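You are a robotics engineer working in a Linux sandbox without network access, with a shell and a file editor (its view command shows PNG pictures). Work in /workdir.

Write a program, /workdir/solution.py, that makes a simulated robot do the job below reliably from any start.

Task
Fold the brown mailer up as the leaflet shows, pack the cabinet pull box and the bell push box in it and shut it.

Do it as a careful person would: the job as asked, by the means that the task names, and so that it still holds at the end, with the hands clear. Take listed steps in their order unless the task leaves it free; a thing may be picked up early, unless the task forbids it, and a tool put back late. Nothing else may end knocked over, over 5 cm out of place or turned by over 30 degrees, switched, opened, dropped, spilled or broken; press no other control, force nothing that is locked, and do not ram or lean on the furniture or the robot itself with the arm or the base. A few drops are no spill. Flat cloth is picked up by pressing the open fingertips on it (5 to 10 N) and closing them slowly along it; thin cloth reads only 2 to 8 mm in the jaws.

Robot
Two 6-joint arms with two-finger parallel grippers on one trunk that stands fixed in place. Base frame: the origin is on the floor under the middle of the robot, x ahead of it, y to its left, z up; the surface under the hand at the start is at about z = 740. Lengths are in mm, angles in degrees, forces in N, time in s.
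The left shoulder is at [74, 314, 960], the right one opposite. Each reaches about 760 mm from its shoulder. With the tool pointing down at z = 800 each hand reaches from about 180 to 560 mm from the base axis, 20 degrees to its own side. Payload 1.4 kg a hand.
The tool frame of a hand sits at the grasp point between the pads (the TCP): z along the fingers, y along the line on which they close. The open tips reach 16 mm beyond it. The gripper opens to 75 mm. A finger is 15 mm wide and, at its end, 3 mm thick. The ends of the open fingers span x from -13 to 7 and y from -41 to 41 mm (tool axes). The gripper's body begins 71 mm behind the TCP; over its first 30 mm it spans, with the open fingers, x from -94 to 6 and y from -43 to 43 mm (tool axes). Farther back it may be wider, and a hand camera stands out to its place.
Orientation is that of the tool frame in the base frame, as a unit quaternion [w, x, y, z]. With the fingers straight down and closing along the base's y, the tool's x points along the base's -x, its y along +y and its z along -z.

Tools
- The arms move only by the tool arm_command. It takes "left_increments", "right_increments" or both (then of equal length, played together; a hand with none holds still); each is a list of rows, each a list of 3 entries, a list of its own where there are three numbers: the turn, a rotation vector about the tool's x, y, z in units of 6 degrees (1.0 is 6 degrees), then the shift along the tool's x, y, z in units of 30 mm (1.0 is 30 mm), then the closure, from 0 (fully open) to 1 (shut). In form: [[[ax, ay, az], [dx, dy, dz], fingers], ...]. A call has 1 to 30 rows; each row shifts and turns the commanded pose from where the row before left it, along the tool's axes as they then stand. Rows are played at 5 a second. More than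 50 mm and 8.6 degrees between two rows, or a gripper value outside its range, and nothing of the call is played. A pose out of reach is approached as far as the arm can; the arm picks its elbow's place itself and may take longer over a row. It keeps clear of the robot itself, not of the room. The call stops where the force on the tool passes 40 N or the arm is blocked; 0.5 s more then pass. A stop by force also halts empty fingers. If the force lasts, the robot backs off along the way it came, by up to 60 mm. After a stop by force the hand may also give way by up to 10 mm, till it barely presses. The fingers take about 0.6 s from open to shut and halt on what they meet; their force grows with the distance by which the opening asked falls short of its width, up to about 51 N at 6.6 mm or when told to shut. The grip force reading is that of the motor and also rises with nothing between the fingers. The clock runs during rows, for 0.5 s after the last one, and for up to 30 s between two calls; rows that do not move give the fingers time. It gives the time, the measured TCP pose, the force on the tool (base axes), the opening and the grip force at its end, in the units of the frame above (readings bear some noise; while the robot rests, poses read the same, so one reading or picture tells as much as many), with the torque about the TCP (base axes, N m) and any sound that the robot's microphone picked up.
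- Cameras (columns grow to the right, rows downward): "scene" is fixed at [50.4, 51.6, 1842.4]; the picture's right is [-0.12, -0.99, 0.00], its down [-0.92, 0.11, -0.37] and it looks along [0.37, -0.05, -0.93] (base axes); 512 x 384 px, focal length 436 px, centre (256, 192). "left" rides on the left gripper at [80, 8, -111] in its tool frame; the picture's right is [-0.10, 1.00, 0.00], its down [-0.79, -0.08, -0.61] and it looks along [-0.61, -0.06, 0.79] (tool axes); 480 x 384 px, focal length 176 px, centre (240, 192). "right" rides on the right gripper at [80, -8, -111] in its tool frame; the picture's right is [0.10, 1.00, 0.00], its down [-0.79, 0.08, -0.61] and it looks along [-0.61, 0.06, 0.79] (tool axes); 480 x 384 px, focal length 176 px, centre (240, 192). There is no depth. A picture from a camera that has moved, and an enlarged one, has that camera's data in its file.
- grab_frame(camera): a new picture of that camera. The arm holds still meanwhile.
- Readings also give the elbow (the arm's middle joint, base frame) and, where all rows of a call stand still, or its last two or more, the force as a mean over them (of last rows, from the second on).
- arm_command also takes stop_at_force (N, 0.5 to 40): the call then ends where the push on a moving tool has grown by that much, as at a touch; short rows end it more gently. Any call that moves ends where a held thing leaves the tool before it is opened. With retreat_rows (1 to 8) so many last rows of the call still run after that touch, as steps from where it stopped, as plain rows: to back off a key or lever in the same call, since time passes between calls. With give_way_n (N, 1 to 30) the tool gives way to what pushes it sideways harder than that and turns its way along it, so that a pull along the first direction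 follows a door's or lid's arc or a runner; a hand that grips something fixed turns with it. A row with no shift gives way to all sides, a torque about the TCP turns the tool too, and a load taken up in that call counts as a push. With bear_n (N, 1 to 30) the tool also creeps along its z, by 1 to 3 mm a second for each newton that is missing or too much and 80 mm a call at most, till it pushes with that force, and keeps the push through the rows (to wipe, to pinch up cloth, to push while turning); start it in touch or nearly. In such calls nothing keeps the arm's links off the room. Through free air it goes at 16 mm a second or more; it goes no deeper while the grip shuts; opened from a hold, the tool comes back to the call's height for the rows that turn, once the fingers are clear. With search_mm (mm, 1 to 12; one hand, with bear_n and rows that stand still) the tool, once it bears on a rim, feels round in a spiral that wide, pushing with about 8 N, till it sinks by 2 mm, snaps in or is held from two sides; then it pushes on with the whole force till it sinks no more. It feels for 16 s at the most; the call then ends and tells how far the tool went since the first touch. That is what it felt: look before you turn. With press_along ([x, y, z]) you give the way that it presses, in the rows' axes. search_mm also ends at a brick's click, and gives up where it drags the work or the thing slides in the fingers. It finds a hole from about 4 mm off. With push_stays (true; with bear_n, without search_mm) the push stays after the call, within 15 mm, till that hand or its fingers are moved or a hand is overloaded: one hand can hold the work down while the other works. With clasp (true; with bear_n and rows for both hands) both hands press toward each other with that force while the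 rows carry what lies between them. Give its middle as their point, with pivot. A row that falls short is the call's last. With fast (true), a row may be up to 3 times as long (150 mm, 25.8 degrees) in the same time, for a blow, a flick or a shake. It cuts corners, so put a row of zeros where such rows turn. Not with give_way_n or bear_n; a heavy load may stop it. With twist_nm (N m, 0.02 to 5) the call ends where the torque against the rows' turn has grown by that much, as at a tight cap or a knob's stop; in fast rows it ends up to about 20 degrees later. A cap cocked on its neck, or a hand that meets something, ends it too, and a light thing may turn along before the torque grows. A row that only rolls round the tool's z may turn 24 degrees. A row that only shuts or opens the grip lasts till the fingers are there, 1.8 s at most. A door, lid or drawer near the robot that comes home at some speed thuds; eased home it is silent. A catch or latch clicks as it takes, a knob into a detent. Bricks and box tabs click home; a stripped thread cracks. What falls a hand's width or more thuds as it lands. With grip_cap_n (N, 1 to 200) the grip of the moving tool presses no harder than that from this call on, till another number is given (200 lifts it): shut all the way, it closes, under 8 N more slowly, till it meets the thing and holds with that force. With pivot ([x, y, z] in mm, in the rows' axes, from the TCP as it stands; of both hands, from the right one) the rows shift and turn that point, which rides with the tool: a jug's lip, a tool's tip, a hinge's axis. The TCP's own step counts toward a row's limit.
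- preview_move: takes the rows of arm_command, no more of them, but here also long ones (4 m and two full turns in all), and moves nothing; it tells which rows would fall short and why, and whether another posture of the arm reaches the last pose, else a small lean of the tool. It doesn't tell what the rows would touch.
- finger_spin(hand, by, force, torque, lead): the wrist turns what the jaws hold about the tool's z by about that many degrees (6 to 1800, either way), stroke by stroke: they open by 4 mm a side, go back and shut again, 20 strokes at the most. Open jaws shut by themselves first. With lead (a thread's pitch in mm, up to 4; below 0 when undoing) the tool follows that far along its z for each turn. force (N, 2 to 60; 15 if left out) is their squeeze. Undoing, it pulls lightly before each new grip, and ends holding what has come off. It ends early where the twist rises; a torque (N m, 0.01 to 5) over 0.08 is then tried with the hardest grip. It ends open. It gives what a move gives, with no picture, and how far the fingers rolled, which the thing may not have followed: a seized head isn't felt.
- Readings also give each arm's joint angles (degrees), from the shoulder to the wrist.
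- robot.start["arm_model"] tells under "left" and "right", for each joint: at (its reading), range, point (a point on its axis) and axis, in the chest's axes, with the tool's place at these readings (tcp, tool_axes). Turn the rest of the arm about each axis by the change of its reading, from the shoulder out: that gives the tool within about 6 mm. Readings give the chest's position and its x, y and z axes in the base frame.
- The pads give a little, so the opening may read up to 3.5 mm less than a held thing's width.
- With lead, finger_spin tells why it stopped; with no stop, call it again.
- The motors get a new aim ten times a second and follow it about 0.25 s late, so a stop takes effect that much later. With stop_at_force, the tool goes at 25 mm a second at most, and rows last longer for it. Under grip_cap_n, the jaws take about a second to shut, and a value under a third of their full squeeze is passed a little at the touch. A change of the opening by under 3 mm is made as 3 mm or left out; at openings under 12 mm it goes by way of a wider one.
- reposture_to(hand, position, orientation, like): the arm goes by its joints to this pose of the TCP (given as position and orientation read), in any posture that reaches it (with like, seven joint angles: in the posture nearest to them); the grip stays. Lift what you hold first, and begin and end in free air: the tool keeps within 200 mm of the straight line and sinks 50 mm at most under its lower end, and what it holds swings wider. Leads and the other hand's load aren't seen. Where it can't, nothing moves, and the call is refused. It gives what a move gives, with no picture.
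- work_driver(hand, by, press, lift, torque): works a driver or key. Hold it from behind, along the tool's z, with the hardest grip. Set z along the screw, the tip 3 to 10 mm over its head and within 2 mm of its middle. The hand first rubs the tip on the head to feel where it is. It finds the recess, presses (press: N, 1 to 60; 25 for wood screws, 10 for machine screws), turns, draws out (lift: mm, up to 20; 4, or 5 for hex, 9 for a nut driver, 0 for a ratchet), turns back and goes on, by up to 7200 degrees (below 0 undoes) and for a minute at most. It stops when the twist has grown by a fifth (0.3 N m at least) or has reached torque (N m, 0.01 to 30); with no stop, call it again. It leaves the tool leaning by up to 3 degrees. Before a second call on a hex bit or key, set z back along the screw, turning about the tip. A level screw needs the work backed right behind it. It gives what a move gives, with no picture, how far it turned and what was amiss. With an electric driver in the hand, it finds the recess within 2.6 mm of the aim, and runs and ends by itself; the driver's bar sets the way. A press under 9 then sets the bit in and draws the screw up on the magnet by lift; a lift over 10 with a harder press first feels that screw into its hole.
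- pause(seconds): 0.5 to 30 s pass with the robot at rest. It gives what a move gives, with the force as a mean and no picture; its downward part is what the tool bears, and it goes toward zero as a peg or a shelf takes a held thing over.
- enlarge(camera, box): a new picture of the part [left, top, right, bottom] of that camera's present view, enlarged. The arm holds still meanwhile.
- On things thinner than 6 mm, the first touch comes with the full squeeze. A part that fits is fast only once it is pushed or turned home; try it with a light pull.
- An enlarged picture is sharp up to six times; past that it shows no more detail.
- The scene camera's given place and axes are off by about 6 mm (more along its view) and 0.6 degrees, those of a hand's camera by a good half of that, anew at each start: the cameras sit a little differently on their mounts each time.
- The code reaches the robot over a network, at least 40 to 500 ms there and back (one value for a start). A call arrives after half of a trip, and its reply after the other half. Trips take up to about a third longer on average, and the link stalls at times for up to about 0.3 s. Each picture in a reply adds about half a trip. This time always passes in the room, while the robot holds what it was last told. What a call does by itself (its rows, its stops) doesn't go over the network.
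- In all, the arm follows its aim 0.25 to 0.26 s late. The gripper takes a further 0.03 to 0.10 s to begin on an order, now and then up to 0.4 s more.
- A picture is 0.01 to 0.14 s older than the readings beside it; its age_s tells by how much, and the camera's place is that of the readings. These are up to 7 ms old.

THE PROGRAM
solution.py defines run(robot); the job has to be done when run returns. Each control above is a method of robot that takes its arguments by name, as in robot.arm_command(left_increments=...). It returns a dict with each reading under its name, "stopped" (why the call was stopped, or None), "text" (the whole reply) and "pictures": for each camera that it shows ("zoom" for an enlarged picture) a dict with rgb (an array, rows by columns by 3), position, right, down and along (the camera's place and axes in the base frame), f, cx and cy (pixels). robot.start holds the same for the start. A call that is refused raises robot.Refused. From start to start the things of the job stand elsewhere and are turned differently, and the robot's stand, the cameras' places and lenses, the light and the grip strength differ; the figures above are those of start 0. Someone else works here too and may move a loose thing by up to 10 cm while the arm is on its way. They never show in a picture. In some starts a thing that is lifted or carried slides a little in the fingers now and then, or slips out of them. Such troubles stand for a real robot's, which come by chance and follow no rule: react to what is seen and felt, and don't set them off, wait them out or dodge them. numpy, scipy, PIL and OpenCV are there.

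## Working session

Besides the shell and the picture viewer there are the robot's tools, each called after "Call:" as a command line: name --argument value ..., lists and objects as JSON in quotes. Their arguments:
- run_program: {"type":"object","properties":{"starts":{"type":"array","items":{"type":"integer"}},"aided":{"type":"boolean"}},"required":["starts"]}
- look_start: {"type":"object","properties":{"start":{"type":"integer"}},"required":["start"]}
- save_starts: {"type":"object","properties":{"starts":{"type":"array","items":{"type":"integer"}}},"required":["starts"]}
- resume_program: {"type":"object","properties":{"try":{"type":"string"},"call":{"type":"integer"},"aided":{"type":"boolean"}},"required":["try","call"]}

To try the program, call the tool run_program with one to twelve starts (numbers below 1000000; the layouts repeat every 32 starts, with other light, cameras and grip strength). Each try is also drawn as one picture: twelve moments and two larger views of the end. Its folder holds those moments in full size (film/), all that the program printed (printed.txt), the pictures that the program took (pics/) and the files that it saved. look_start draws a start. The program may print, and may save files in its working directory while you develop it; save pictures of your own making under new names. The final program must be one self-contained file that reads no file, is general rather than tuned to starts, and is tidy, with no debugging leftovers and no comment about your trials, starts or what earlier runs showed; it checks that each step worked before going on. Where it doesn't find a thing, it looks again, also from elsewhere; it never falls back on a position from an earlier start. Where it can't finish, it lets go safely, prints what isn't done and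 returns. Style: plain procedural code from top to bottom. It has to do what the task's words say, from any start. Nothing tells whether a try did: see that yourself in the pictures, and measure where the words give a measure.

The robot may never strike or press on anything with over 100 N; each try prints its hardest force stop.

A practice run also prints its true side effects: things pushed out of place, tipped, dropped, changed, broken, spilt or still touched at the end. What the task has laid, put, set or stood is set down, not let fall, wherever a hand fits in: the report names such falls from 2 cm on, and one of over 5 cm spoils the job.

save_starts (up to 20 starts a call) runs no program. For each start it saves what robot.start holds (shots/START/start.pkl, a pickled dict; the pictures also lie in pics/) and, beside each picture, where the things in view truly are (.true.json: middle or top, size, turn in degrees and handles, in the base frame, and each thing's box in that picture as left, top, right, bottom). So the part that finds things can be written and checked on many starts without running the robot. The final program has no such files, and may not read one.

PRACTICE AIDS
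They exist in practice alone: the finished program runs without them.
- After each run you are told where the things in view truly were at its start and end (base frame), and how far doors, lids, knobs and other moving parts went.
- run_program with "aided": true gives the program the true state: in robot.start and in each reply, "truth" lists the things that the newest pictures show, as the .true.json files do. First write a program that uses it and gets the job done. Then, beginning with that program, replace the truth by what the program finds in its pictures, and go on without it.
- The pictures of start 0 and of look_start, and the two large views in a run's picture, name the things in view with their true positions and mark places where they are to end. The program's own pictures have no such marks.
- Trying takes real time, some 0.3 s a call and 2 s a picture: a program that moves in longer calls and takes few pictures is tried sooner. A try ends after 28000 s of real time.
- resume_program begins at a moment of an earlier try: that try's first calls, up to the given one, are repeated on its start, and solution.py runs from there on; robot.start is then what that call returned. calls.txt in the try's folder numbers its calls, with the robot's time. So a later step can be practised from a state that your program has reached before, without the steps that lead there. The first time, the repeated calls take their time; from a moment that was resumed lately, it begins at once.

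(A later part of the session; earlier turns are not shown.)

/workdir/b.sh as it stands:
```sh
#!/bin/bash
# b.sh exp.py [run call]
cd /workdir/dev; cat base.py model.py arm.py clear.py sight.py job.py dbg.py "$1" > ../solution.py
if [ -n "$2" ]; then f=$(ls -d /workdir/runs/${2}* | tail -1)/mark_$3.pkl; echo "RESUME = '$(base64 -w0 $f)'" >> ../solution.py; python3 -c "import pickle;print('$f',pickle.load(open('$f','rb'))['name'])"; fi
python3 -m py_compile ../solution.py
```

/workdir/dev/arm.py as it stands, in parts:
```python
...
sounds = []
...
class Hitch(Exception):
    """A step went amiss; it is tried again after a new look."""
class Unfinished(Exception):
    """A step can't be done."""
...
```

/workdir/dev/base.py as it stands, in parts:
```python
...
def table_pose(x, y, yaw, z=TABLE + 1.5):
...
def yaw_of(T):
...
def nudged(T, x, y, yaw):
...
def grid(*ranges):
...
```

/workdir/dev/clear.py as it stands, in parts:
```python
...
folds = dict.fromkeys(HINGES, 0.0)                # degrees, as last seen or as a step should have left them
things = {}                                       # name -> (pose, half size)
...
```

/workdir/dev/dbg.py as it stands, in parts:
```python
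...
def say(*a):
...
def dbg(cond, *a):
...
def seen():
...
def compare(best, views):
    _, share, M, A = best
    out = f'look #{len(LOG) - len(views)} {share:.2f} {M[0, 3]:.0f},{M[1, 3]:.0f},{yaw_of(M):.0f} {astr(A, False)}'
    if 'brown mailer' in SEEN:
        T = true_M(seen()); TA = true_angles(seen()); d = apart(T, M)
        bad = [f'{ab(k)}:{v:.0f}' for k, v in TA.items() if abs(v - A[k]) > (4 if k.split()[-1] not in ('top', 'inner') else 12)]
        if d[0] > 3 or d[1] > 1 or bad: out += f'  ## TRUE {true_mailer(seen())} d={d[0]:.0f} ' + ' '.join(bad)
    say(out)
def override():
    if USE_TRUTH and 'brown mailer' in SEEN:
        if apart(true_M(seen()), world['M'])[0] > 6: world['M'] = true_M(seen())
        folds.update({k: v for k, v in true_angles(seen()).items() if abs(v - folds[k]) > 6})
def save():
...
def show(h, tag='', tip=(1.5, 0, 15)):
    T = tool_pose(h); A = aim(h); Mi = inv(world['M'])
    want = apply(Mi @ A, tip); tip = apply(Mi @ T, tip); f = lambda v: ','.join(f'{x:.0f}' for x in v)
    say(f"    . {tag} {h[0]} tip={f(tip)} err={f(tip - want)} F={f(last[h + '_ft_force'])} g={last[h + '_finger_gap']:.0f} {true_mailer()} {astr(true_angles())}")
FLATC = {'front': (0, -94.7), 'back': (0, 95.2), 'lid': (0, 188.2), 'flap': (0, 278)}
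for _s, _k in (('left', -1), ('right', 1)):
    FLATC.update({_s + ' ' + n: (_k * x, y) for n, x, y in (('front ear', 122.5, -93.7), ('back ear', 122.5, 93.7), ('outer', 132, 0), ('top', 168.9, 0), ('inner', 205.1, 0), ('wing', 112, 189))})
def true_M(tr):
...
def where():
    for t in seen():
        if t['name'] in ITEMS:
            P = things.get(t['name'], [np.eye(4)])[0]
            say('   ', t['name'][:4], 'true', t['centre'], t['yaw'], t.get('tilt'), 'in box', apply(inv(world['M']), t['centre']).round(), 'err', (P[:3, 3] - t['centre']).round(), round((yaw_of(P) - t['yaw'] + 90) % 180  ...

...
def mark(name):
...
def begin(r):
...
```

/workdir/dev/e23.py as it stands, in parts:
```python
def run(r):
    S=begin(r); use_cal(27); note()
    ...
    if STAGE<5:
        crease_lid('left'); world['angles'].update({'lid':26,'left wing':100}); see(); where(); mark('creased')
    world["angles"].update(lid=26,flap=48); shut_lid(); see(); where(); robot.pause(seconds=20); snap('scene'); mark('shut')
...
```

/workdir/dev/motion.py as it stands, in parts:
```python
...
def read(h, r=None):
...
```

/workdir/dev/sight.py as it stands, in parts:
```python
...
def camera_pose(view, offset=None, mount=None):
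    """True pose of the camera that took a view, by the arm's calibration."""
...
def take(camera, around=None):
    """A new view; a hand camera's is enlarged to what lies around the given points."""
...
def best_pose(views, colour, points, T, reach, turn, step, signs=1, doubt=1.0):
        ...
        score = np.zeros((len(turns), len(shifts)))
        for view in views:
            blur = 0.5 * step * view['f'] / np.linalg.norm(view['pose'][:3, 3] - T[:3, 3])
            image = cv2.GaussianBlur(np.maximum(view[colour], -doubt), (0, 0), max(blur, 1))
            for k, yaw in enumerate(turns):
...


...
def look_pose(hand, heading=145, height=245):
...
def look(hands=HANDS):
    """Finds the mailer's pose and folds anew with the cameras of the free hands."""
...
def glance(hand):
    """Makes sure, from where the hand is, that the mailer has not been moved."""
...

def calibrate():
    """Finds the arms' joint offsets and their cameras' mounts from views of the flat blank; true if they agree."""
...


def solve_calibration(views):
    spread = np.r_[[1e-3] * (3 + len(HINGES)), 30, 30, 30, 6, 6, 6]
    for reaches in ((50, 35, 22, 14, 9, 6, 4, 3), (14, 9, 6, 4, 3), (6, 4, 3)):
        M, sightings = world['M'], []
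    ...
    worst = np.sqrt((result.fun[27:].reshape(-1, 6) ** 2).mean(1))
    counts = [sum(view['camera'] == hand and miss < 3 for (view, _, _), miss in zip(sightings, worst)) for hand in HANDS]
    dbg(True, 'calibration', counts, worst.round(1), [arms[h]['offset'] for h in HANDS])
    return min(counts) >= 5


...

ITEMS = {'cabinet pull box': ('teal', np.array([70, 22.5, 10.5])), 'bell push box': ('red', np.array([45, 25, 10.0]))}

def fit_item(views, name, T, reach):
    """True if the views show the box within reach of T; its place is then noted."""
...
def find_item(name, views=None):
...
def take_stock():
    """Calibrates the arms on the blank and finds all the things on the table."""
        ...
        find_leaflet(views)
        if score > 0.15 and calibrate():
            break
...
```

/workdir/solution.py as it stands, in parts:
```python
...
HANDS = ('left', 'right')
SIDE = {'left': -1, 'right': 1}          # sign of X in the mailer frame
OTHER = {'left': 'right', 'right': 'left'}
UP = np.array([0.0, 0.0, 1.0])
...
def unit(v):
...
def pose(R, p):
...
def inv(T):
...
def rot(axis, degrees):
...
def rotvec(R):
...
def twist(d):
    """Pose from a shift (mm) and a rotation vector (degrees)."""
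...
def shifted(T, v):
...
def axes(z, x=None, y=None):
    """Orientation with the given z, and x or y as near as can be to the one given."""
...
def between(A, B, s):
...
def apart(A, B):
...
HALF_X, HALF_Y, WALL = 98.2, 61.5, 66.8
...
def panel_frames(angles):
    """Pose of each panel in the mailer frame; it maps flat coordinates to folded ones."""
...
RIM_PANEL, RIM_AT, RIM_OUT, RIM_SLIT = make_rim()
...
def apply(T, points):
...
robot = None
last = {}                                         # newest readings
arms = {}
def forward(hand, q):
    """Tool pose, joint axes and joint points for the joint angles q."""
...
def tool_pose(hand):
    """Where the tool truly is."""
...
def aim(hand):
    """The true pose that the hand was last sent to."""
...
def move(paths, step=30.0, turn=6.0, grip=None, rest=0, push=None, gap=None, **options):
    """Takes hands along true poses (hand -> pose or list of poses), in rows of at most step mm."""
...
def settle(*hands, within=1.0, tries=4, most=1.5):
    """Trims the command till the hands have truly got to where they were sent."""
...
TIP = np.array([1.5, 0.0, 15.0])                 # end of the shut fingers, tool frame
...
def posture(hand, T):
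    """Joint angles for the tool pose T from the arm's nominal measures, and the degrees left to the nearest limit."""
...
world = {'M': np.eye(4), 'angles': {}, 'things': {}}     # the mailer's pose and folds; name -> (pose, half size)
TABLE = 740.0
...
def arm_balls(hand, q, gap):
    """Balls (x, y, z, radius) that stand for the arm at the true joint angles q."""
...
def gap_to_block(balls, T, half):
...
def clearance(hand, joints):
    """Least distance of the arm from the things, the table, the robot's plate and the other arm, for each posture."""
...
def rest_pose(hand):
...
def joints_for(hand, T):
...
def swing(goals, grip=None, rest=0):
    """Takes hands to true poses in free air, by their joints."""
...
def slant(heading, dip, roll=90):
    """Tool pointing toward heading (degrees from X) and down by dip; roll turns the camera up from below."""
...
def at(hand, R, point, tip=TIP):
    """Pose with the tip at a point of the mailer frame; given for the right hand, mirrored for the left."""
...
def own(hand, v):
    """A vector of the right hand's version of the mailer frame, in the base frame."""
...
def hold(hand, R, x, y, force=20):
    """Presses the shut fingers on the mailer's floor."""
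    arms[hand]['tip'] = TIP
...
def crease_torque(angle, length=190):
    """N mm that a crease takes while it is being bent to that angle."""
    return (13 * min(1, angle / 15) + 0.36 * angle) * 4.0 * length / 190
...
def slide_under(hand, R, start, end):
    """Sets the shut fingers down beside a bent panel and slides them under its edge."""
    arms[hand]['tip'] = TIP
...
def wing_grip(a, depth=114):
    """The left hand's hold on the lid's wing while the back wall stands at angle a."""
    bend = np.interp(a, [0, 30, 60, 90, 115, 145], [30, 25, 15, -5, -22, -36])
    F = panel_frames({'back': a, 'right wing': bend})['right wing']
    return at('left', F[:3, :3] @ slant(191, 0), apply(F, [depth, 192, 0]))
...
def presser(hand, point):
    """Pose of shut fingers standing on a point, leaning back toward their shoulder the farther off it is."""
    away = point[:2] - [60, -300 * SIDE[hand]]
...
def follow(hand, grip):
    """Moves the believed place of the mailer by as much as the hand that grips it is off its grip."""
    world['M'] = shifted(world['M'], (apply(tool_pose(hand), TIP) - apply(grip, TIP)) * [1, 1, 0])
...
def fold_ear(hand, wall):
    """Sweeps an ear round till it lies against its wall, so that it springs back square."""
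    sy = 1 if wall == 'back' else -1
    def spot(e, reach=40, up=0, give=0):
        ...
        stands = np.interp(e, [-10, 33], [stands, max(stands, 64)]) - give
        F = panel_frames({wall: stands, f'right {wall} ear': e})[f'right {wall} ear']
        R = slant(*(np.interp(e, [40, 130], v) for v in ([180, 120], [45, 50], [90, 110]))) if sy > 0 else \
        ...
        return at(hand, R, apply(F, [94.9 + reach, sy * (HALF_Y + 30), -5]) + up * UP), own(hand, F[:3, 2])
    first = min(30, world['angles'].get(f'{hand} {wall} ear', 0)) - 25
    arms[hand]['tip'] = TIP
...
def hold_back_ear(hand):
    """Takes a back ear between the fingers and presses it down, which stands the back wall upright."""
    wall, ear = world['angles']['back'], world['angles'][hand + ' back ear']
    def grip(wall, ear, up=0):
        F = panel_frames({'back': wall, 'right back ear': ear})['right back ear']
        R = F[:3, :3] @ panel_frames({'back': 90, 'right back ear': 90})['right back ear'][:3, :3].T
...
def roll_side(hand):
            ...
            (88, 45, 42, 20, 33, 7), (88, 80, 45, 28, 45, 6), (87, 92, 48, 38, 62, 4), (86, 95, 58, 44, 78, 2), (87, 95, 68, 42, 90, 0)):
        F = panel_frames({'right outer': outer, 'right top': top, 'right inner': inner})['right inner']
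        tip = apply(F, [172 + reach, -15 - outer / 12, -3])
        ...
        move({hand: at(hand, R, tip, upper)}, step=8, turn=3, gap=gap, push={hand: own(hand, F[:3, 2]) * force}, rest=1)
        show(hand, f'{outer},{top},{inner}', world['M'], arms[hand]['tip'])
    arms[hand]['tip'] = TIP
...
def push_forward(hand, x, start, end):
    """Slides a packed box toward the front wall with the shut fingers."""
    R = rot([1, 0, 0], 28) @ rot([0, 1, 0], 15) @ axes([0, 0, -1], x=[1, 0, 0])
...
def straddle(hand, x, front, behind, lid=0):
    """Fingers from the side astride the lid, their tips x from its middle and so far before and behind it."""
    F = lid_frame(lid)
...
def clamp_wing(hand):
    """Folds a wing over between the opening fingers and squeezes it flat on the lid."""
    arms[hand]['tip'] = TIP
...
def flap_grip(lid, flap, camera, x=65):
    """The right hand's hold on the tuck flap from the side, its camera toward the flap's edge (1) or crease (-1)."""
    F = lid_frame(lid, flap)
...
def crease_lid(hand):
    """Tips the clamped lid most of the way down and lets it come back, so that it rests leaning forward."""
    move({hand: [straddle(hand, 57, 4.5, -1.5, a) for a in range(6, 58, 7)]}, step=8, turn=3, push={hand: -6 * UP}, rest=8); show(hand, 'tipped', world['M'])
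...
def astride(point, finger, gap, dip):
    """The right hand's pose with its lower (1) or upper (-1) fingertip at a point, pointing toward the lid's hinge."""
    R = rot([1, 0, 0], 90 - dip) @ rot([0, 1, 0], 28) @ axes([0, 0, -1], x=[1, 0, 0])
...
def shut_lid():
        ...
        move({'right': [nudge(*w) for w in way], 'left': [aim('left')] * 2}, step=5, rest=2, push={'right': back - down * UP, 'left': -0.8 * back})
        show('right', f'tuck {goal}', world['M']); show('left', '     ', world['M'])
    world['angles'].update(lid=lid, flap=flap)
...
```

```bash
cd /workdir && python3 - <<'E'
s=open('dev/sight.py').read()
a=s.index('def calibrate():'); b=s.index('def solve_calibration')
s=s[:a]+'''CALIBRATION = ((145, 63, 0, (130, -80, 245)), (90, 40, -90, (0, -90, 220)), (90, 60, 0, (-90, 0, 110)),
               (210, 40, 0, (0, 0, 110)), (180, 20, 45, (130, -90, 220)), (120, 40, 90, (130, -30, 110)),
               (120, 80, 90, (0, 0, 220)))


def calibrate(count):
    """Finds the arms' joint offsets and their cameras' mounts from so many views of the flat blank; true if they agree."""
    views = []
    for hand in HANDS:
        for *turn, point in CALIBRATION[:count]:
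            swing({hand: at(hand, slant(*turn), point, frame=table_pose(420, 10, -90))}, grip=0, rest=2)
            views.append(take(hand))
        swing({hand: rest_pose(hand)})
    before = {hand: {part: arms[hand][part] for part in ('offset', 'mount')} for hand in HANDS}, world['M']
    if solve_calibration(views) > count / 2:
        gauge()
        return True
    for hand in HANDS:
        arms[hand].update(before[0][hand])
    world['M'] = before[1]
    return False


'''+s[b:]
s=s.replace('''def solve_calibration(views):
''','''def solve_calibration(views):
    """Fits both arms and the blank's place to the views; gives how many of them agree, for the hand with fewer."""
''').replace("    return min(counts) >= 5","    return min(counts)")
s=s.replace("""    for view in views:
        view['pose'] = camera_pose(view)
    worst =""","    worst =").replace("counts = [sum(view['camera'] == hand and miss < 3 for","counts = [sum(view['camera'] == hand and bool(miss < 3) for")
s=s.replace("score > 0.15 and calibrate():","score > 0.15 and calibrate(4):")
open('dev/sight.py','w').write(s)
s=open('dev/dbg.py').read()
s=s.replace("        T = true_M(seen()); TA","        if world.get('gauge') is None: world['gauge'] = M @ inv(true_M(seen()))\n        T = world['gauge'] @ true_M(seen()); TA")
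s=s.replace("if apart(true_M(seen()), world['M'])[0] > 6: world['M'] = true_M(seen())","if apart(world['gauge'] @ true_M(seen()), world['M'])[0] > 8: world['M'] = world['gauge'] @ true_M(seen())")
s=s.replace("def override():","def gauge():\n    world['gauge'] = None\ndef override():")
s=s.replace("            P = things.get","            t = dict(t, centre=apply(world['gauge'] if world.get('gauge') is not None else np.eye(4), t['centre']).round()); P = things.get")
s=s.replace("if d[0] > 3 or d[1] > 1 or bad","if d[0] > 4 or d[1] > 1.5 or bad")
open('dev/dbg.py','w').write(s)
E
cat > dev/job.py <<'E'


# ---------------------------------------------------------------- small moves
def approach(hand, T, grip, check=True):
    """Goes to a pose near the mailer and makes sure that the mailer is still where it was."""
    arms[hand]['tip'] = TIP
    swing({hand: T}, grip=grip, rest=2 * check)
    if check:
        glance(hand)


def pinch(hand, what, thinnest=0.8):
    move({hand: aim(hand)}, grip=1, rest=4, grip_cap_n=200)
    show(hand, 'pinch')
    if not thinnest < last[hand + '_finger_gap'] < 14:
        raise Hitch(f'{what} was missed')


def ease(hand):
    move({hand: aim(hand)}, push={hand: 0 * UP})


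def hold(hand, R, x, y, force=20):
    """Presses the shut fingers on the mailer's floor."""
    approach(hand, at(hand, R, [x, y, 90]), 1)
    move({hand: at(hand, R, [x, y, 8])}, step=15, rest=1)
    move({hand: at(hand, R, [x, y, 1])}, step=4)
    move({hand: aim(hand)}, push={hand: -force * UP})


def let_go(hand, height=100):
    ease(hand)
    move({hand: shifted(aim(hand), height * UP)}, step=20)


def back_off():
    """Sets down what is carried, lets go and draws both hands back along their fingers."""
    for hand in HANDS:
        for _ in range(3):
            try:
                ease(hand)
                if len(arms[hand]['load']) and last[hand + '_finger_gap'] > 12:
                    drop = apply(aim(hand), TIP)[2] - TABLE - 10
                    move({hand: shifted(aim(hand), -drop * UP)}, step=5, stop_at_force=8)
            except Hitch:
                pass
            try:
                arms[hand]['load'] = np.zeros((0, 4))
                move({hand: aim(hand)}, gap=min(75, last[hand + '_finger_gap'] + 18), rest=2)
                T = aim(hand)
                if T[2, 3] < TABLE + 200 and clearance(hand, [arms[hand]['q']])[0] < 40:
                    move({hand: shifted(T, -55 * T[:3, 2] + 10 * UP)}, step=12)
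                break
            except Hitch:
                pass


def see_to(what, done, step, tries=4):
    """Repeats a step, with a new look each time, till it is seen to be done."""
    for _ in range(tries):
        if done():
            return
        mark(what)
        try:
            step()
            look()
        except Hitch as why:
            print(f'{what}: {why}')
            dbg(True, 'HITCH', why)
            recover()
    if not done():
        raise Unfinished(what)


def recover():
    for _ in range(3):
        try:
            back_off()
            return look()
        except Hitch:
            pass
    raise Unfinished("the arms can't get clear")


# ---------------------------------------------------------------- making room
def room(M):
    """Least distance of the flat blank at M from the things on the table and from the robot."""
    rim = np.c_[apply(M, RIM_AT[::4]), np.zeros(len(RIM_AT[::4]))]
    return min(rim[:, 0].min() - 120, *(gap_to_block(rim, *block).min() for block in things.values()))


def choose_places():
    """Where to work on the flat blank and on the standing mailer, and where the boxes wait, clear of the leaflet."""
    def spare(M):
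        poses = [at('right', slant(180, 33), (254, -15, 1), frame=M), at('right', slant(180, 45), (170, 110, 55), frame=M),
                 at('right', slant(200, 0), (170, 62, 135), frame=M)]
        balls = np.vstack([arm_balls('right', joints_for('right', T), 0) for T in poses])
        return min(gap_to_block(balls, *things[part]).min() for part in ('foot', 'face'))
    leaflet = lambda M: min(gap_to_block(np.c_[apply(M, RIM_AT), 0 * RIM_PANEL], *things['foot']))
    world['flat'] = max((table_pose(410, y, -56) for y in range(110, 200, 10)), key=lambda M: min(leaflet(M), 25) - M[1, 3] / 99)
    world['square'] = max((table_pose(435, y, yaw) for y in range(10, 80, 15) for yaw in range(-90, -103, -4)),
                          key=lambda M: min(spare(M), 15) - M[1, 3] / 20 + yaw_of(M) / 4)
    world['cabinet pull box'] = table_pose(380, world['flat'][1, 3] + 410, 0, TABLE + 10)
    world['bell push box'] = table_pose(340, -430, 0, TABLE + 10)
    dbg(True, 'places', world['flat'][1, 3], world['square'][1, 3], round(yaw_of(world['square'])), round(spare(world['square'])))


def presser(hand, point):
    """Pose of shut fingers standing on a point, leaning back toward their shoulder the farther off it is."""
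    away = point[:2] - [60, -300 * SIDE[hand]]
    dip = np.interp(np.linalg.norm(away), [330, 560, 680], [80, 55, 38])
    R = slant(np.degrees(np.arctan2(away[1], away[0])), dip, -60 * SIDE[hand])
    return pose(R, point - R @ TIP)


def drag(tracks, force, check):
    """Presses a finger of each hand on the first point of its track and draws it along the track."""
    place = lambda k, up=0: {h: presser(h, track[k] + up * UP) for h, track in tracks.items()}
    for hand in tracks:
        arms[hand]['tip'] = TIP
    swing(place(0, 70), grip=1, rest=2)
    check()
    move(place(0, 6), step=15, rest=1)
    move(place(0), step=4, push={h: -force * UP for h in tracks}, rest=1)
    for k in range(1, 6):
        pull = {h: track[k] - track[k - 1] for h, track in tracks.items()}
        move(place(k), step=10, push={h: 0.55 * force * v / max(np.linalg.norm(v), 5) - force * UP for h, v in pull.items()})
    move({h: aim(h) for h in tracks}, push={h: 0 * UP for h in tracks})
    move({h: shifted(aim(h), 70 * UP) for h in tracks}, step=15)


def drag_blank():
    """Slides and turns the flat blank one stroke toward its place, about its middle and clear of the other things."""
    middle = twist([0, 55, 0, 0, 0, 0])
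    start, goal = world['M'] @ middle, world['flat'] @ middle
    turn = rotvec(goal[:3, :3] @ start[:3, :3].T)[2]
    way_to = lambda end: [between(start, end, s) @ inv(middle) for s in np.linspace(0, 1, 6)]

    def cost(end):
        tight = np.maximum(min(15, room(world['M'])) - np.array([room(M) for M in way_to(end)[1:]]), 0).sum()
        left, unturned = apart(end, goal)
        return 6 * tight + left * (0.3 if unturned > 1 else 1) + 3 * unturned + 3 * max(apart(start, end)[0] - 170, 0)
    ends = [pose(rot(UP, np.clip(turn, -most, most)) @ start[:3, :3], goal[:3, 3] + shift)
            for most in (50, 25, 0) for shift in grid((0, -40, 40), (0, 50, -50, -100, -160), [0])]
    way = way_to(min(ends, key=cost))
    spots = np.array([(x, y, 0.5) for x, y in [(0, 0), (0, 95), (0, 185), (0, -95), (60, 190), (-60, 190), (0, 275)]
                      + [(s * x, y) for s in (1, -1) for x, y in ((135, 0), (203, 0), (120, 92), (120, -92), (60, 95), (60, -95))]])
    tracks = np.array([apply(M, spots) for M in way])
    reach = {h: np.linalg.norm(tracks[..., :2] - [60, -300 * SIDE[h]], axis=-1) for h in HANDS}
    strain = {h: np.maximum(np.abs(reach[h] - 400) - 70, 0).max(0) + 2 * np.maximum(280 - tracks[..., 0], 0).max(0) for h in HANDS}
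    across = (tracks[:, :, None, 1] - tracks[:, None, :, 1]).min(0)
    total = strain['left'][:, None] + strain['right'] + 3 * np.maximum(190 - across, 0) - 0.1 * np.minimum(across, 320)
    picks = np.unravel_index(total.argmin(), total.shape)
    dbg(True, 'drag', way[-1][:2, 3].round(), round(yaw_of(way[-1])), spots[picks[0]][:2], spots[picks[1]][:2], round(total.min()))
    drag({h: tracks[:, k] for h, k in zip(HANDS, picks)}, 7, lambda: glance('right'))


def blank_placed():
    shift, turn = apart(world['M'], world['flat'])
    return shift < 18 and turn < 5


# ---------------------------------------------------------------- handling the two boxes
def hand_for(name):
    return 'left' if ITEMS[name][0] == 'teal' else 'right'


def check_item(hand, name):
    """Looks at a box from the hand that is about to take it."""
    before = things[name][0]
    if not fit_item([take(hand)], name, before, 130):
        raise Hitch(f'the {name} is not where it was')
    where()
    shift, turn = apart(before, things[name][0])
    return shift < 25 and min(turn, 180 - turn) < 15


def item_grip(P, way, lean, along=0):
    """Tool pose with the jaws across a box at P, its camera toward one end or the other (way) and leaning from there."""
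    R = rot([0, 1, 0], lean) @ axes([0, 0, -1], x=[1, 0, 0])
    return pose(rot(UP, way) @ P[:3, :3], P[:3, 3]) @ pose(R, [along, 0, -1] - R @ TIP)


def best_grip(hand, name, put, leans):
    """The way and lean that suit both the box's place and the goal, and the degrees that they leave the joints."""
    def margin(way, lean):
        poses = item_grip(things[name][0], way, lean), put(lean)
        return min(posture(hand, shifted(T, up * UP))[1] for T in poses for up in (0, 70))
    way, lean = max([(way, lean) for way in (0, 180) for lean in leans], key=lambda o: min(20, margin(*o)) - abs(o[1]) / 10)
    return way, lean, margin(way, lean)


def pick(hand, name, way, lean):
    """Takes a box in a light grip; gives the tool's pose."""
    half = ITEMS[name][1]
    arms[hand]['tip'] = TIP
    before = things[name][0]
    swing({hand: shifted(item_grip(before, way, lean), 70 * UP)}, grip=0, rest=2)
    if not check_item(hand, name):
        raise Hitch(f'the {name} has been moved')
    T = item_grip(things[name][0], way + 180 * (apart(before, things[name][0])[1] > 90), lean)
    move({hand: shifted(T, 25 * UP)}, step=20, rest=1)
    settle(hand)
    move({hand: T}, step=10, rest=1)
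    move({hand: T}, grip=1, rest=6, grip_cap_n=15)
    check_load(hand, name)
    ends = apply(inv(T) @ things.pop(name)[0], grid(np.linspace(-1, 1, 6) * (half[0] - 10), [-12, 12], [0]))
    arms[hand]['load'] = np.c_[ends, np.full(len(ends), 12)]
    return T


def check_load(hand, name):
    show(hand, 'load')
    if not 15 < last[hand + '_finger_gap'] < 2 * ITEMS[name][1][1] + 6:
        raise Hitch(f'the {name} is not in the fingers')


def release(hand, gap):
    move({hand: aim(hand)}, gap=gap, rest=3)
    arms[hand]['load'] = np.zeros((0, 4))


def refind(name):
    """Looks for a box from above the place where it should be, then everywhere."""
    hand = hand_for(name)
    spot = things[name][0] if name in things else world[name]
    swing({hand: presser(hand, spot[:3, 3] + 190 * UP)}, grip=0, rest=2)
    if not fit_item([take(hand)], name, spot, 130):
        find_item(name)
    where()


def park(name):
    """Sets a box aside, out of the blank's way; one beyond reach is first drawn nearer."""
    hand = hand_for(name)
    refind(name)
    put = lambda lean: item_grip(world[name], 180, lean)
    way, lean, margin = best_grip(hand, name, put, (0, -12, 12, 24))
    dbg(True, 'park', name, way, lean, round(margin))
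    if margin < 6:
        top = things[name][0][:3, 3] + 10 * UP
        pull = 130 * unit([*([200, -330 * SIDE[hand]] - top[:2]), 0])
        drag({hand: [top + s * pull for s in np.linspace(0, 1, 6)]}, 6, lambda: None)
        things[name] = (shifted(things[name][0], pull), things[name][1])
    else:
        T = pick(hand, name, way, lean)
        move({hand: [shifted(T, 16 * UP), shifted(put(lean), 16 * UP)]}, step=18)
        move({hand: put(lean)}, step=6, rest=1)
        release(hand, 75)
        move({hand: shifted(put(lean), 80 * UP)}, step=20)
    refind(name)


def parked(name):
    return name in things and np.linalg.norm((things[name][0] - world[name])[:2, 3]) < 45


def in_mailer(name):
    """Where a box lies in the mailer frame, if it lies in the mailer."""
    if name in things:
        spot = (inv(world['M']) @ things[name][0])[:3, 3]
        if (np.abs(spot[:2]) < [75, 50]).all():
            return spot


def look_inside(name):
    hand = hand_for(name)
    swing({hand: at(hand, slant(105, 70, 0), [10, -25, 135])}, grip=0, rest=2)
    if not fit_item([take(hand)], name, shifted(world['M'], 12 * UP), 70):
        find_item(name)
    where()
    swing({hand: look_pose(hand)})


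def pack(name, spot, tilt):
    """Sets a box on the mailer's floor, the hand leaning away from the lid."""
    hand, half = hand_for(name), ITEMS[name][1]
    if name not in things:
        find_item(name)
    upright = lambda lean: rot([1, 0, 0], tilt) @ rot([0, 1, 0], lean) @ axes([0, 0, -1], x=[1, 0, 0])
    height = 1.5 + half[1] * np.sin(np.radians(tilt)) + 9 * np.cos(np.radians(tilt))
    put = lambda lean: at(hand, upright(lean), [*spot, height])
    way, lean, margin = best_grip(hand, name, put, (0, 10, 20, 30))
    if margin < 3:
        return park(name)
    T = pick(hand, name, way, lean)
    B, back = put(lean), own(hand, [0, -np.tan(np.radians(tilt)), 1])
    move({hand: shifted(T, 90 * UP)}, step=20)
    swing({hand: shifted(B, 60 * back + 30 * UP)})
    check_load(hand, name)
    move({hand: shifted(B, 30 * UP)}, step=15, rest=1)
    settle(hand)
    move({hand: B}, step=5, push={hand: -2 * UP}, rest=1)
    show(hand, 'down')
    release(hand, 2 * half[1] + 7)
    move({hand: shifted(B, 90 * back)}, step=12, push={hand: 0 * UP})
    look_inside(name)


def slide_bell_box(end):
    """Slides the bell push box to Y = end: forward with a finger behind it, backward with one on its top."""
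    hand, (x, start, _) = 'right', in_mailer('bell push box')
    forward_ = end < start
    R = rot([1, 0, 0], 28 if forward_ else 15) @ rot([0, 1, 0], 15 if forward_ else 20) @ axes([0, 0, -1], x=[1, 0, 0])
    a, b, z = (min(start + 38, 48), end + 30, 12) if forward_ else (start + 4, end + 9, 21)
    approach(hand, at(hand, R, [x, a - 25, 90]), 1)
    move({hand: at(hand, R, [x, a, 30])}, step=15, rest=1)
    settle(hand)
    move({hand: at(hand, R, [x, a, z])}, step=4, push={hand: -4 * UP * (not forward_)}, rest=1)
    move({hand: at(hand, R, [x, b, z])}, step=4, push={hand: own(hand, [0, 2, -4]) * (not forward_)}, rest=2)
    if forward_:
        settle(hand)
    show(hand, 'slid')
    ease(hand)
    move({hand: [at(hand, R, [x, b + 5 * forward_, z + 5]), at(hand, R, [x, b - 28, 100])]}, step=15)
    look_inside('bell push box')


# ---------------------------------------------------------------- front and back wall
def crease_torque(angle, length=190):
    """N mm that a crease takes while it is being bent to that angle."""
    return (13 * min(1, angle / 15) + 0.36 * angle) * 4.0 * length / 190


def prise(hand, panel, hinge, out, length, camera, lean, top=45):
    """Bends a flat panel up a little: one finger bears behind its crease, the other lifts its edge."""
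    out, hinge = np.array([*out, 0.0]), np.array([*hinge, 1.5])
    gap = min(75, length + 11)
    camera = np.array([*camera, 0.0])
    flat = rot(np.cross(UP, camera), lean) @ axes([0, 0, -1], x=camera)
    heel = np.array([7, -np.sign(flat[:, 1] @ out) * gap / 2, 15])
    place = lambda a, up=0: at(hand, rot(np.cross(out, UP), a) @ flat, hinge + (length + 5 - gap) * out + up * UP, heel)
    bear = lambda share: heel * [1, share * SIDE[hand], 1]
    approach(hand, place(-3, 60), 1 - gap / 75)
    move({hand: place(-3, 5)}, step=15, rest=2)
    settle(hand)
    arms[hand]['tip'] = bear(0)
    move({hand: place(-3, -1)}, step=3)
    move({hand: place(-3, -2)}, push={hand: -8 * UP}, rest=1)
    arms[hand]['tip'] = bear(0.4)
    move({hand: place(-3, -3)}, push={hand: -18 * UP}, rest=1)
    move({hand: aim(hand)}, grip=1, rest=6, grip_cap_n=12)
    show(hand, 'edge')
    arms[hand]['tip'] = bear(1)
    if last[hand + '_finger_gap'] > length - 14:
        move({hand: place(top, -2)}, turn=3, rest=1)
        folds[panel] = 12
    show(hand, 'prised')
    move({hand: aim(hand)}, grip=0, rest=2)
    ease(hand)
    move({hand: place(top / 2, 60)}, step=15)


def slide_under(hand, R, start, end):
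    """Sets the shut fingers down beside a bent panel and slides them under its edge."""
    approach(hand, at(hand, R, [*start, 60]), 1, check=False)
    move({hand: at(hand, R, [*start, 6])}, step=15, rest=1)
    settle(hand)
    move({hand: [at(hand, R, [*start, 1]), at(hand, R, [*end, 1])]}, step=6, rest=1)
    show(hand, 'under')


def raise_front():
    """Pushes the front wall over till it nearly lies on the floor, so that it springs back upright."""
    if folds['front'] < 6:
        return prise('left', 'front', (30, -HALF_Y), (0, -1), 66.2, (1, 0), 20)

    def spot(a, off=5):
        r, x, dip = (np.interp(a, [25, 45, 65, 90, 115, 140], v) for v in (
            [52, 48, 44, 40, 42, 46], [60, 55, 50, 50, 50, 50], [33, 35, 45, 55, 60, 65]))
        c, s = np.cos(np.radians(a)), np.sin(np.radians(a))
        T = at('right', slant(138, dip), [x, -(HALF_Y + r * c + off * s), max(1.5, r * s - off * c)])
        return T, own('right', [0, s, c]) * crease_torque(a) / r
    hold('left', slant(180, 58), 10, 25)
    if folds['front'] < 35:
        slide_under('right', slant(138, 33), (65, -146), (65, -114))
    else:
        approach('right', spot(folds['front'] - 10, 45)[0], 1, check=False)
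    for a in (25, 45, 65, 90, 115, 140):
        if a > folds['front']:
            move({'right': spot(a)[0]}, step=8, turn=4, push={'right': spot(a)[1]})
            show('right', a)
    move({'right': at('right', slant(138, 68), [50, -14, 17])}, step=6, push={'right': -15 * UP}, rest=40)
    show('right', 'pressed')
    move({'right': at('right', slant(138, 60), [50, -45, 46])}, step=10, push={'right': 0 * UP})
    move({'right': [at('right', slant(138, 55), p) for p in ([50, -85, 46], [60, -110, 90])]}, step=15)
    let_go('left')
    folds.update({'front': 88, 'left front ear': -25, 'right front ear': -25})


def wing_grip(a, bend=None, depth=114):
    """The left hand's hold on the lid's wing while the back wall stands at angle a."""
    if bend is None:
        bend = np.interp(a, [0, 30, 60, 90, 115, 145], [30, 25, 15, -5, -22, -36])
    F = panel_frames({'back': a, 'right wing': bend})['right wing']
    return at('left', F[:3, :3] @ slant(191, 0), apply(F, [depth, 192, 0]))


def raise_back():
    """Takes the lid by its wing and swings it with the back wall far over the floor, so that they stay up."""
    start = folds['back'] * (folds['back'] > 12)
    if not start and folds['left wing'] < 6:
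        return prise('left', 'left wing', (87.1, 190), (1, 0), 57.1, (0, -1), 34)
    hold('right', slant(150, 55), 35, -15)
    grip = wing_grip(start, folds['left wing'] if start else None)
    before = shifted(grip, own('left', [42, 0, 0]))
    approach('left', shifted(before, 60 * UP), 0.62, check=False)
    move({'left': shifted(before, 6 * UP)}, step=15, rest=1)
    settle('left')
    move({'left': [before, grip]}, step=6, rest=1)
    pinch('left', "the lid's wing")
    for a in range(15, 100, 16):
        if a - 8 > start:
            normal = own('left', [0, -np.sin(np.radians(a)), np.cos(np.radians(a))])
            move({'left': [wing_grip(a - 8), wing_grip(a)]}, step=14, turn=4, push={'left': normal * crease_torque(a) / 80})
    show('left', 'upright')
    move({'left': aim('left')}, push={'left': -6 * UP})
    let_go('right', 30)
    move({'right': at('right', slant(150, 55), [210, -40, 110])}, step=20)
    move({'left': [wing_grip(a) for a in np.arange(102, 149, 6.5)]}, step=10, turn=4, rest=10)
    show('left', 'over')
    move({'left': [wing_grip(a) for a in (135, 120, 105, 90, 78)]}, step=14, turn=4, push={'left': -2 * UP})
    ease('left')
    move({'left': aim('left')}, grip=0.3, rest=2)
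    move({'left': wing_grip(78, None, 175)}, step=15)
    folds.update({'back': 70, 'left wing': 0})


def front_grip(hand, lift=0):
    F = panel_frames({'front': folds['front']})['front']
    return at(hand, F[:3, :3] @ axes([-0.4, 1, 0], x=[1, 0, 0]), apply(F, [55, -HALF_Y - 42 - lift, 0]))


def take_front(hand, goal):
    """Pinches the front wall and slides the mailer by it to the goal."""
    approach(hand, front_grip(hand, 70), 0.45)
    move({hand: front_grip(hand)}, step=15, rest=1)
    settle(hand)
    pinch(hand, 'the front wall')
    start, way = world['M'], []
    if max(apart(start, goal) / np.array([8, 3])) > 1:
        for s in np.linspace(0, 1, 5)[1:]:
            world['M'] = between(start, goal, s)
            way.append(front_grip(hand))
        move({hand: way}, step=15, turn=4, rest=1)


def lean_front(hand, angle, force=12):
    """Holds the mailer down by its front wall, which stands at the given angle."""
    folds['front'] = angle
    move({hand: aim(hand)}, push={hand: -force * UP})
    move({hand: front_grip(hand)}, step=6, turn=4, rest=1)
    show(hand, 'lean')
    follow(hand, front_grip(hand))
    move({hand: front_grip(hand)})


def follow(hand, grip):
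    """Moves the believed place of the mailer by as much as the hand that grips it is off its grip."""
    world['M'] = shifted(world['M'], (apply(tool_pose(hand), TIP) - apply(grip, TIP)) * [1, 1, 0])


def leave_front(hand):
    ease(hand)
    move({hand: aim(hand)}, grip=0.5, rest=2)
    move({hand: front_grip(hand, 80)}, step=20)


def square_up():
    take_front('right', world['square'])
    leave_front('right')


def squared(most=(30, 8)):
    return (np.array(apart(world['M'], world['square'])) < most).all()


# ---------------------------------------------------------------- ears and sides
def fold_ear(hand, wall):
    """Sweeps an ear round till it lies against its wall, so that it springs back square."""
    sy = 1 if wall == 'back' else -1

    def spot(e, reach=40, up=0, give=0):
        stands = np.interp(e, [-10, 33], [folds[wall], max(folds[wall], 64)]) - give
        F = panel_frames({wall: stands, f'right {wall} ear': e})[f'right {wall} ear']
        R = slant(*(np.interp(e, [40, 130], v) for v in ([180, 120], [45, 50], [90, 110]))) if sy > 0 else \
            slant(np.interp(e, [-20, 40], [170, 150]), 60, np.interp(e, [-20, 60], [55, 90]))
        return at(hand, R, apply(F, [94.9 + reach, sy * (HALF_Y + 30), -5]) + up * UP), own(hand, F[:3, 2])
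    first = min(30, folds[f'{hand} {wall} ear']) - 25
    approach(hand, shifted(spot(first, 75 if sy > 0 else 45, 30)[0], (0 if sy > 0 else 50) * UP), 1, check=False)
    move({hand: spot(first)[0]}, step=15)
    for e in range(33 * int(first > -5), 166, 33):
        move({hand: [spot(e - 16)[0], spot(e)[0]]}, step=10, turn=5, push={hand: spot(e)[1] * crease_torque(e, 60) / 40})
    move({hand: spot(175, give=8 * (sy > 0))[0]}, step=5, rest=10)
    show(hand, wall + ' ear')
    move({hand: [spot(130)[0], spot(100)[0], spot(70)[0]]}, step=12, push={hand: 0 * UP})
    move({hand: spot(70, 40, 70)[0]}, step=20)
    folds[f'{hand} {wall} ear'] = 92


def open_ears(hand):
    return [wall for wall in ('back', 'front') if folds[f'{hand} {wall} ear'] < 80]


def fold_ears(hand):
    holder, walls = OTHER[hand], open_ears(hand)
    take_front(holder, world['square'])
    lean_front(holder, 74)
    for wall in walls:
        fold_ear(hand, wall)
    swing({hand: rest_pose(hand)})
    lean_front(holder, 92)
    leave_front(holder)


def prise_side(hand):
    prise(hand, hand + ' inner', (172, 0), (1, 0), 63.8, (0, -1), 18 if folds['back'] < 78 else 30)


def side_lifted(hand):
    """Whether there is room for the fingers under the side's edge."""
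    return apply(panel_frames(folds)[hand + ' inner'], [236 * SIDE[hand], 0, 0])[2] > 7


def side_home(hand):
    return folds[hand + ' outer'] > 82 and folds[hand + ' top'] + folds[hand + ' inner'] > 160


def hold_back_ear(hand):
    """Takes a back ear between the fingers and presses it down, which stands the back wall upright."""
    def grip(wall, ear, up=0):
        F = panel_frames({'back': wall, 'right back ear': ear})['right back ear']
        R = F[:3, :3] @ panel_frames({'back': 90, 'right back ear': 90})['right back ear'][:3, :3].T
        return at(hand, R @ slant(90, 42, 0), apply(F, [94.9 + 38, HALF_Y + 30, 0]) + up * UP)
    wall, ear = folds['back'], folds[hand + ' back ear']
    approach(hand, grip(wall, ear, 70), 0.5)
    move({hand: grip(wall, ear)}, step=15, rest=1)
    settle(hand)
    pinch(hand, 'the ear')
    move({hand: aim(hand)}, push={hand: -5 * UP})
    move({hand: grip(91, 90)}, step=4, turn=3, push={hand: -15 * UP}, rest=2)
    show(hand, 'upright')
    folds.update({'back': 90, hand + ' back ear': 90})


def roll_side(hand):
    """Lifts a side, rolls it over the ears between the open fingers and squeezes it together."""
    slide_under(hand, slant(180, 33), (254, -15), (222, -15))
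    for outer, top, inner, reach, dip, force in (
            (20, 6, 25, 52, 33, 2), (45, 10, 36, 50, 33, 2), (68, 10, 42, 48, 33, 2), (86, 12, 46, 46, 33, 2),
            (55, 0, 18, 36, 33, 0), (52, 0, 18, 16, 30, 0), (75, 6, 26, 16, 30, 2), (88, 14, 40, 16, 30, 7),
            (88, 45, 42, 20, 33, 7), (88, 80, 45, 28, 45, 6), (87, 92, 48, 38, 62, 4), (86, 95, 58, 44, 78, 2), (87, 95, 68, 42, 90, 0)):
        F = panel_frames({'right outer': outer, 'right top': top, 'right inner': inner})['right inner']
        tip = apply(F, [172 + reach, -15 - outer / 12, -3])
        gap = 0 if top < 40 else min(75, (103 - tip[0]) / np.sin(np.radians(dip)))
        R = slant(180, dip) @ rot([0, 1, 0], np.interp(outer, [20, 50], [0, -22]))
        upper = np.array([1.5, np.sign(R[2, 1] - R[0, 1]) * gap / 2, 15])
        arms[hand]['tip'] = upper * [1, SIDE[hand], 1]
        move({hand: at(hand, R, tip, upper)}, step=8, turn=3, gap=gap, push={hand: own(hand, F[:3, 2]) * force}, rest=1)
        show(hand, f'{outer},{top},{inner}', arms[hand]['tip'])
    arms[hand]['tip'] = TIP
    move({hand: aim(hand)}, gap=32, rest=1)
    move({hand: astride_side(hand, 13, 89)}, step=5, rest=1)
    move({hand: astride_side(hand, 13)}, step=1.5, gap=12, rest=1)
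    move({hand: astride_side(hand, 13)}, grip=1, rest=6, grip_cap_n=200)
    show(hand, 'squeeze')
    if not 6 < last[hand + '_finger_gap'] < 12:
        raise Hitch(f"the {hand} side won't close")
    follow(hand, astride_side(hand, 13))
    folds.update({f'{hand} {part}': 90 for part in ('outer', 'top', 'inner', 'front ear', 'back ear')}, front=90, back=90)


def astride_side(hand, z, x=95, y=-18):
    return at(hand, slant(180, 90) @ rot([0, 1, 0], -22), [x, y, z])


def seat_side(hand):
    """Squeezes a rolled side, draws its inner wall down and presses on its top; true once its tabs have clicked."""
    sounds.clear()
    move({hand: aim(hand)}, gap=26, rest=2)
    move({hand: astride_side(hand, 24)}, step=10, rest=1)
    move({hand: aim(hand)}, grip=1, rest=5, grip_cap_n=200)
    move({hand: aim(hand)}, grip=1, rest=3, grip_cap_n=10)
    for force in (6, 11, 15, 19):
        if not clicked():
            move({hand: astride_side(hand, 20)}, push={hand: -force * UP}, rest=2)
            show(hand, f'draw {force}')
    ease(hand)
    move({hand: aim(hand)}, gap=28, rest=2)
    move({hand: astride_side(hand, 80, y=-8)}, step=12)
    move({hand: aim(hand)}, gap=4, rest=3)
    settle(hand)
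    for force in (6, 15):
        move({hand: astride_side(hand, 71, y=-8)}, step=3, push={hand: -force * UP}, rest=2)
    show(hand, 'seat')
    let_go(hand, 50)
    return clicked()


def clicked():
    return any('click' in sound for sound in sounds)


def fold_side(hand):
    holder = OTHER[hand]
    if side_home(hand):
        approach(hand, astride_side(hand, 110), 0.6)
        move({hand: astride_side(hand, 75)}, step=15, rest=1)
        settle(hand)
        world[hand + ' seated'] = seat_side(hand)
    elif open_ears(hand):
        fold_ears(hand)
    elif not side_lifted(hand):
        prise_side(hand)
    elif not squared():
        square_up()
    else:
        by_front = side_home(holder)
        if by_front:
            take_front(holder, world['square'])
            lean_front(holder, 89, 15)
        else:
            hold_back_ear(holder)
        sounds.clear()
        roll_side(hand)
        world[hand + ' seated'] = clicked() | seat_side(hand)
        swing({hand: rest_pose(hand)})
        if by_front:
            leave_front(holder)
        else:
            ease(holder)
            move({holder: aim(holder)}, grip=0.5, rest=2)
            let_go(holder)


# ---------------------------------------------------------------- the lid
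def lid_frame(lid, flap=None):
    return panel_frames({'back': 90, 'lid': lid, 'flap': flap or 0})['lid' if flap is None else 'flap']


def straddle(hand, x, front, behind, lid=None):
    """Fingers from the side astride the lid, their tips x from its middle and so far before and behind it."""
    F = lid_frame(folds['lid'] if lid is None else lid)
    R = F[:3, :3] @ rot(UP, 20) @ axes([-1, 0, 0], x=[0, -1, 0])
    return at(hand, R, apply(F, [x, 196, (front + behind) / 2]))


def follow_wing(hand, path):
    for angle, reach, force in path:
        c, s = np.cos(np.radians(angle)), np.sin(np.radians(angle))
        front, behind = reach * s - 3 * c - 2.5 * (angle < 80), np.interp(angle, [85, 110], [-9, -2.5])
        push = own(hand, lid_frame(folds['lid'])[:3, :3] @ [-s, 0, max(c, 0)]) * force
        move({hand: straddle(hand, 87.1 + reach * c + 3 * s, front, behind)}, step=8, gap=front - behind, push={hand: push}, rest=1)


def clamp_wing(hand, check):
    """Folds a wing over between the opening fingers and squeezes it flat on the lid."""
    path = [step for step in ((15, 49, 2), (40, 47, 3), (65, 45, 3), (90, 43, 3), (115, 41, 3), (138, 38, 2))
            if step[0] > folds[hand + ' wing'] - 10]
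    front = -14 if path[0][0] < 50 else 34
    approach(hand, straddle(hand, 170, front, -14), 1 - (front + 14) / 75, check)
    move({hand: straddle(hand, 137, front, -14)}, step=15, rest=1)
    settle(hand)
    follow_wing(hand, path)
    move({hand: straddle(hand, 57, 4.5, -1.5)}, step=3, gap=6, push={hand: 0 * UP})
    pinch(hand, 'the wing', 3.5)
    folds[hand + ' wing'] = 175


def free_wing(hand):
    follow_wing(hand, [(140, 38, 0), (115, 41, 0), (90, 43, 0)])
    move({hand: straddle(hand, 135, 40, -9)}, step=15)
    folds[hand + ' wing'] = 100


def flap_grip(flap, x=65):
    """The right hand's hold on the tuck flap from the side."""
    F = lid_frame(folds['lid'], flap)
    return at('right', F[:3, :3] @ rot(UP, 5) @ axes([-1, 0, 0], x=[0, -1, 0]), apply(F, [x, 268.6, 0]))


def fold_flap():
    """Pinches the tuck flap and turns it square; it springs half way back."""
    start = folds['flap']
    approach('right', flap_grip(start, 115), 0.55, check=False)
    for x in (92, 65):
        move({'right': flap_grip(start, x)}, step=10, rest=1)
        settle('right')
    pinch('right', 'the tuck flap')
    move({'right': [flap_grip(a) for a in np.linspace(start, 87, 9)[1:]]}, step=8, turn=4, rest=16)
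    show('right', 'flap')
    move({'right': [flap_grip(a) for a in (75, 64, 52)]}, step=8, turn=4, rest=1)
    move({'right': aim('right')}, gap=30, rest=2)
    move({'right': flap_grip(52, 120)}, step=15)
    folds['flap'] = 48


def crease_lid():
    """Tips the clamped lid most of the way down and lets it come back, so that it rests leaning forward."""
    tipped = lambda angles: {'left': [straddle('left', 57, 4.5, -1.5, a) for a in angles]}
    move(tipped(np.linspace(folds['lid'], 55, 8)[1:]), step=8, turn=3, push={'left': -6 * UP}, rest=8)
    show('left', 'tipped')
    move(tipped((45, 35, 26)), step=8, turn=3, push={'left': -3 * UP})
    ease('left')
    folds['lid'] = 26


def lid_ready():
    return min(folds['left wing'], folds['right wing']) > 90 and folds['flap'] > 36 and folds['lid'] > 17


def ready_lid():
    """With the left hand clamping its wing on the lid, folds the flap and the other wing, then creases the lid."""
    upright = folds['lid'] < 12 and folds['flap'] < 25
    if upright:
        take_front('right', nudged(world['square'], 8, 0, -2))
        lean_front('right', 90)
    clamp_wing('left', not upright)
    move({'left': aim('left')}, push={'left': -10 * UP})
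    if upright:
        leave_front('right')
    look(['right'])
    if folds['flap'] <= 36:
        fold_flap()
    if folds['right wing'] <= 90:
        clamp_wing('right', False)
        move({'right': aim('right')}, rest=6)
        free_wing('right')
    look(['right'])
    if folds['flap'] > 36 and folds['right wing'] > 90 and folds['lid'] <= 17:
        swing({'right': rest_pose('right')})
        crease_lid()
    ease('left')
    free_wing('left')


def astride_lid(point, finger, gap, dip):
    """The right hand's pose with its lower (1) or upper (-1) fingertip at a point, pointing toward the lid's hinge."""
    R = rot([1, 0, 0], 90 - dip) @ rot([0, 1, 0], 28) @ axes([0, 0, -1], x=[1, 0, 0])
    return at('right', R, point, [5, finger * gap / 2, 15])


def shut_lid():
    """Lowers the lid with one finger on it and one guiding the flap in, while the left hand backs the mailer."""
    if not lid_ready():
        return ready_lid()
    lid, flap = folds['lid'], folds['flap']
    stop = lambda y, z: at('left', slant(180, 38, 0), [-3, y, z])
    nudge = lambda lid, flap: astride_lid(apply(lid_frame(lid, flap), [8, 247.6 + 32, -2.5]), 1, 37, 55)
    press = lambda lid, dip: astride_lid(apply(lid_frame(lid), [8, 247.6 - 32, -2.5]), -1, 75, dip)
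    approach('right', shifted(nudge(lid, flap), 45 * UP), 1 - 37 / 75)
    arms['right']['tip'] = np.array([5, 37 / 2, 15])
    move({'right': shifted(nudge(lid, flap), 8 * UP)}, step=12, rest=1)
    settle('right')
    move({'right': [nudge(*w) for w in np.linspace((lid, flap), (47, max(flap, 56)), 4)]}, step=6, push={'right': -1 * UP}, rest=1)
    lid, flap = 47, max(flap, 56)
    folds.update(lid=lid, flap=flap)
    approach('left', stop(90, 100), 1, check=False)
    move({'left': stop(76, 52)}, step=12, rest=1)
    settle('left')
    move({'left': stop(68, 52)}, step=3, rest=1, push={'left': own('left', [0, -1, 0])})
    for goal, force, down in (((48, 72), 3, 0), ((50, 88), 5, 1), ((52, 103), 6, 2), ((55, 115), 7, 3), ((62, 115), 7, 3), ((69, 112), 6, 3)):
        way = np.linspace((lid, flap), goal, 3)[1:]
        lid, flap = goal
        push = own('right', lid_frame(lid, flap)[:3, 2]) * force - down * UP
        move({'right': [nudge(*w) for w in way], 'left': [aim('left')] * 2}, step=5, rest=1,
             push={'right': push, 'left': -0.8 * push * [1, 1, 0]})
        settle('right', within=3, tries=2, most=4)
        show('right', f'tuck {goal}')
    move({'right': nudge(72, 104), 'left': aim('left')}, step=3, push={'right': -3 * UP, 'left': 0 * UP}, rest=1)
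    arms['right'].update(tip=np.array([5, -75 / 2, 15]), trim=np.zeros(6))
    move({'right': press(74, 68)}, step=3, gap=75, rest=2)
    move({'right': [press(82, 72), press(90, 75)]}, step=5, push={'right': -4 * UP}, rest=2)
    move({'right': aim('right')}, push={'right': -10 * UP}, rest=15)
    show('right', 'home')
    ease('right')
    move({'right': shifted(aim('right'), own('right', [0, -20, 70]))}, step=8)
    move({'left': [stop(80, 60), stop(85, 120)]}, step=15)
    folds.update(lid=90, flap=90)


# ---------------------------------------------------------------- the job
def do_job():
    teal, red = ITEMS
    if 'flat' not in world:
        take_stock()
        choose_places()
    if 'calibrated' not in world:
        for name in ITEMS:
            see_to(f'set the {name} aside', lambda: parked(name), lambda: park(name), 5)
        see_to('move the blank within reach', blank_placed, drag_blank, 14)
        see_to('calibrate the arms', lambda: world.get('calibrated'), lambda: world.update(calibrated=calibrate(7)))
    if folds['front'] < 3:
        see_to('lift the wing', lambda: folds['left wing'] > 6, raise_back)
    if 'walls' not in world:
        see_to('raise the front wall', lambda: folds['front'] > 80, raise_front, 6)
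        see_to('raise the back wall', lambda: folds['back'] > 60, raise_back)
        world['walls'] = True
        see_to('square the mailer up', squared, square_up)
    for hand in ('right', 'left'):
        see_to(f'fold the {hand} ears in', lambda: not open_ears(hand), lambda: fold_ears(hand))
    for hand in ('right', 'left'):
        see_to(f'lift the {hand} side', lambda: side_lifted(hand), lambda: prise_side(hand))
    for hand in ('right', 'left'):
        see_to(f'roll the {hand} side in', lambda: side_home(hand) and world.get(hand + ' seated'), lambda: fold_side(hand), 7)
    see_to(f'pack the {red}', lambda: in_mailer(red) is not None, lambda: pack(red, (5, 0), 10))
    if in_mailer(teal) is None:
        see_to('make room beside it', lambda: in_mailer(red)[1] < -17, lambda: slide_bell_box(-24))
    see_to(f'pack the {teal}', lambda: in_mailer(teal) is not None, lambda: pack(teal, (-4, 32), 24))
    look_inside(red)
    see_to('make room for the flap', lambda: in_mailer(red)[1] > -21, lambda: slide_bell_box(-12))
    see_to('shut the lid', lambda: folds['lid'] > 85 and folds['flap'] > 80, shut_lid, 7)
E
cat > dev/e25.py <<'E'
def run(r):
    begin(r)
    try:
        do_job(); say('DONE'); print('DONE')
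    except Unfinished as why:
        say('UNFINISHED', why); print('UNFINISHED', why)
    finally:
        save()
USE_TRUTH = True
E
./b.sh e25.py; python3 -m pyflakes solution.py 2>/dev/null | head
```

```text
(no output)
```

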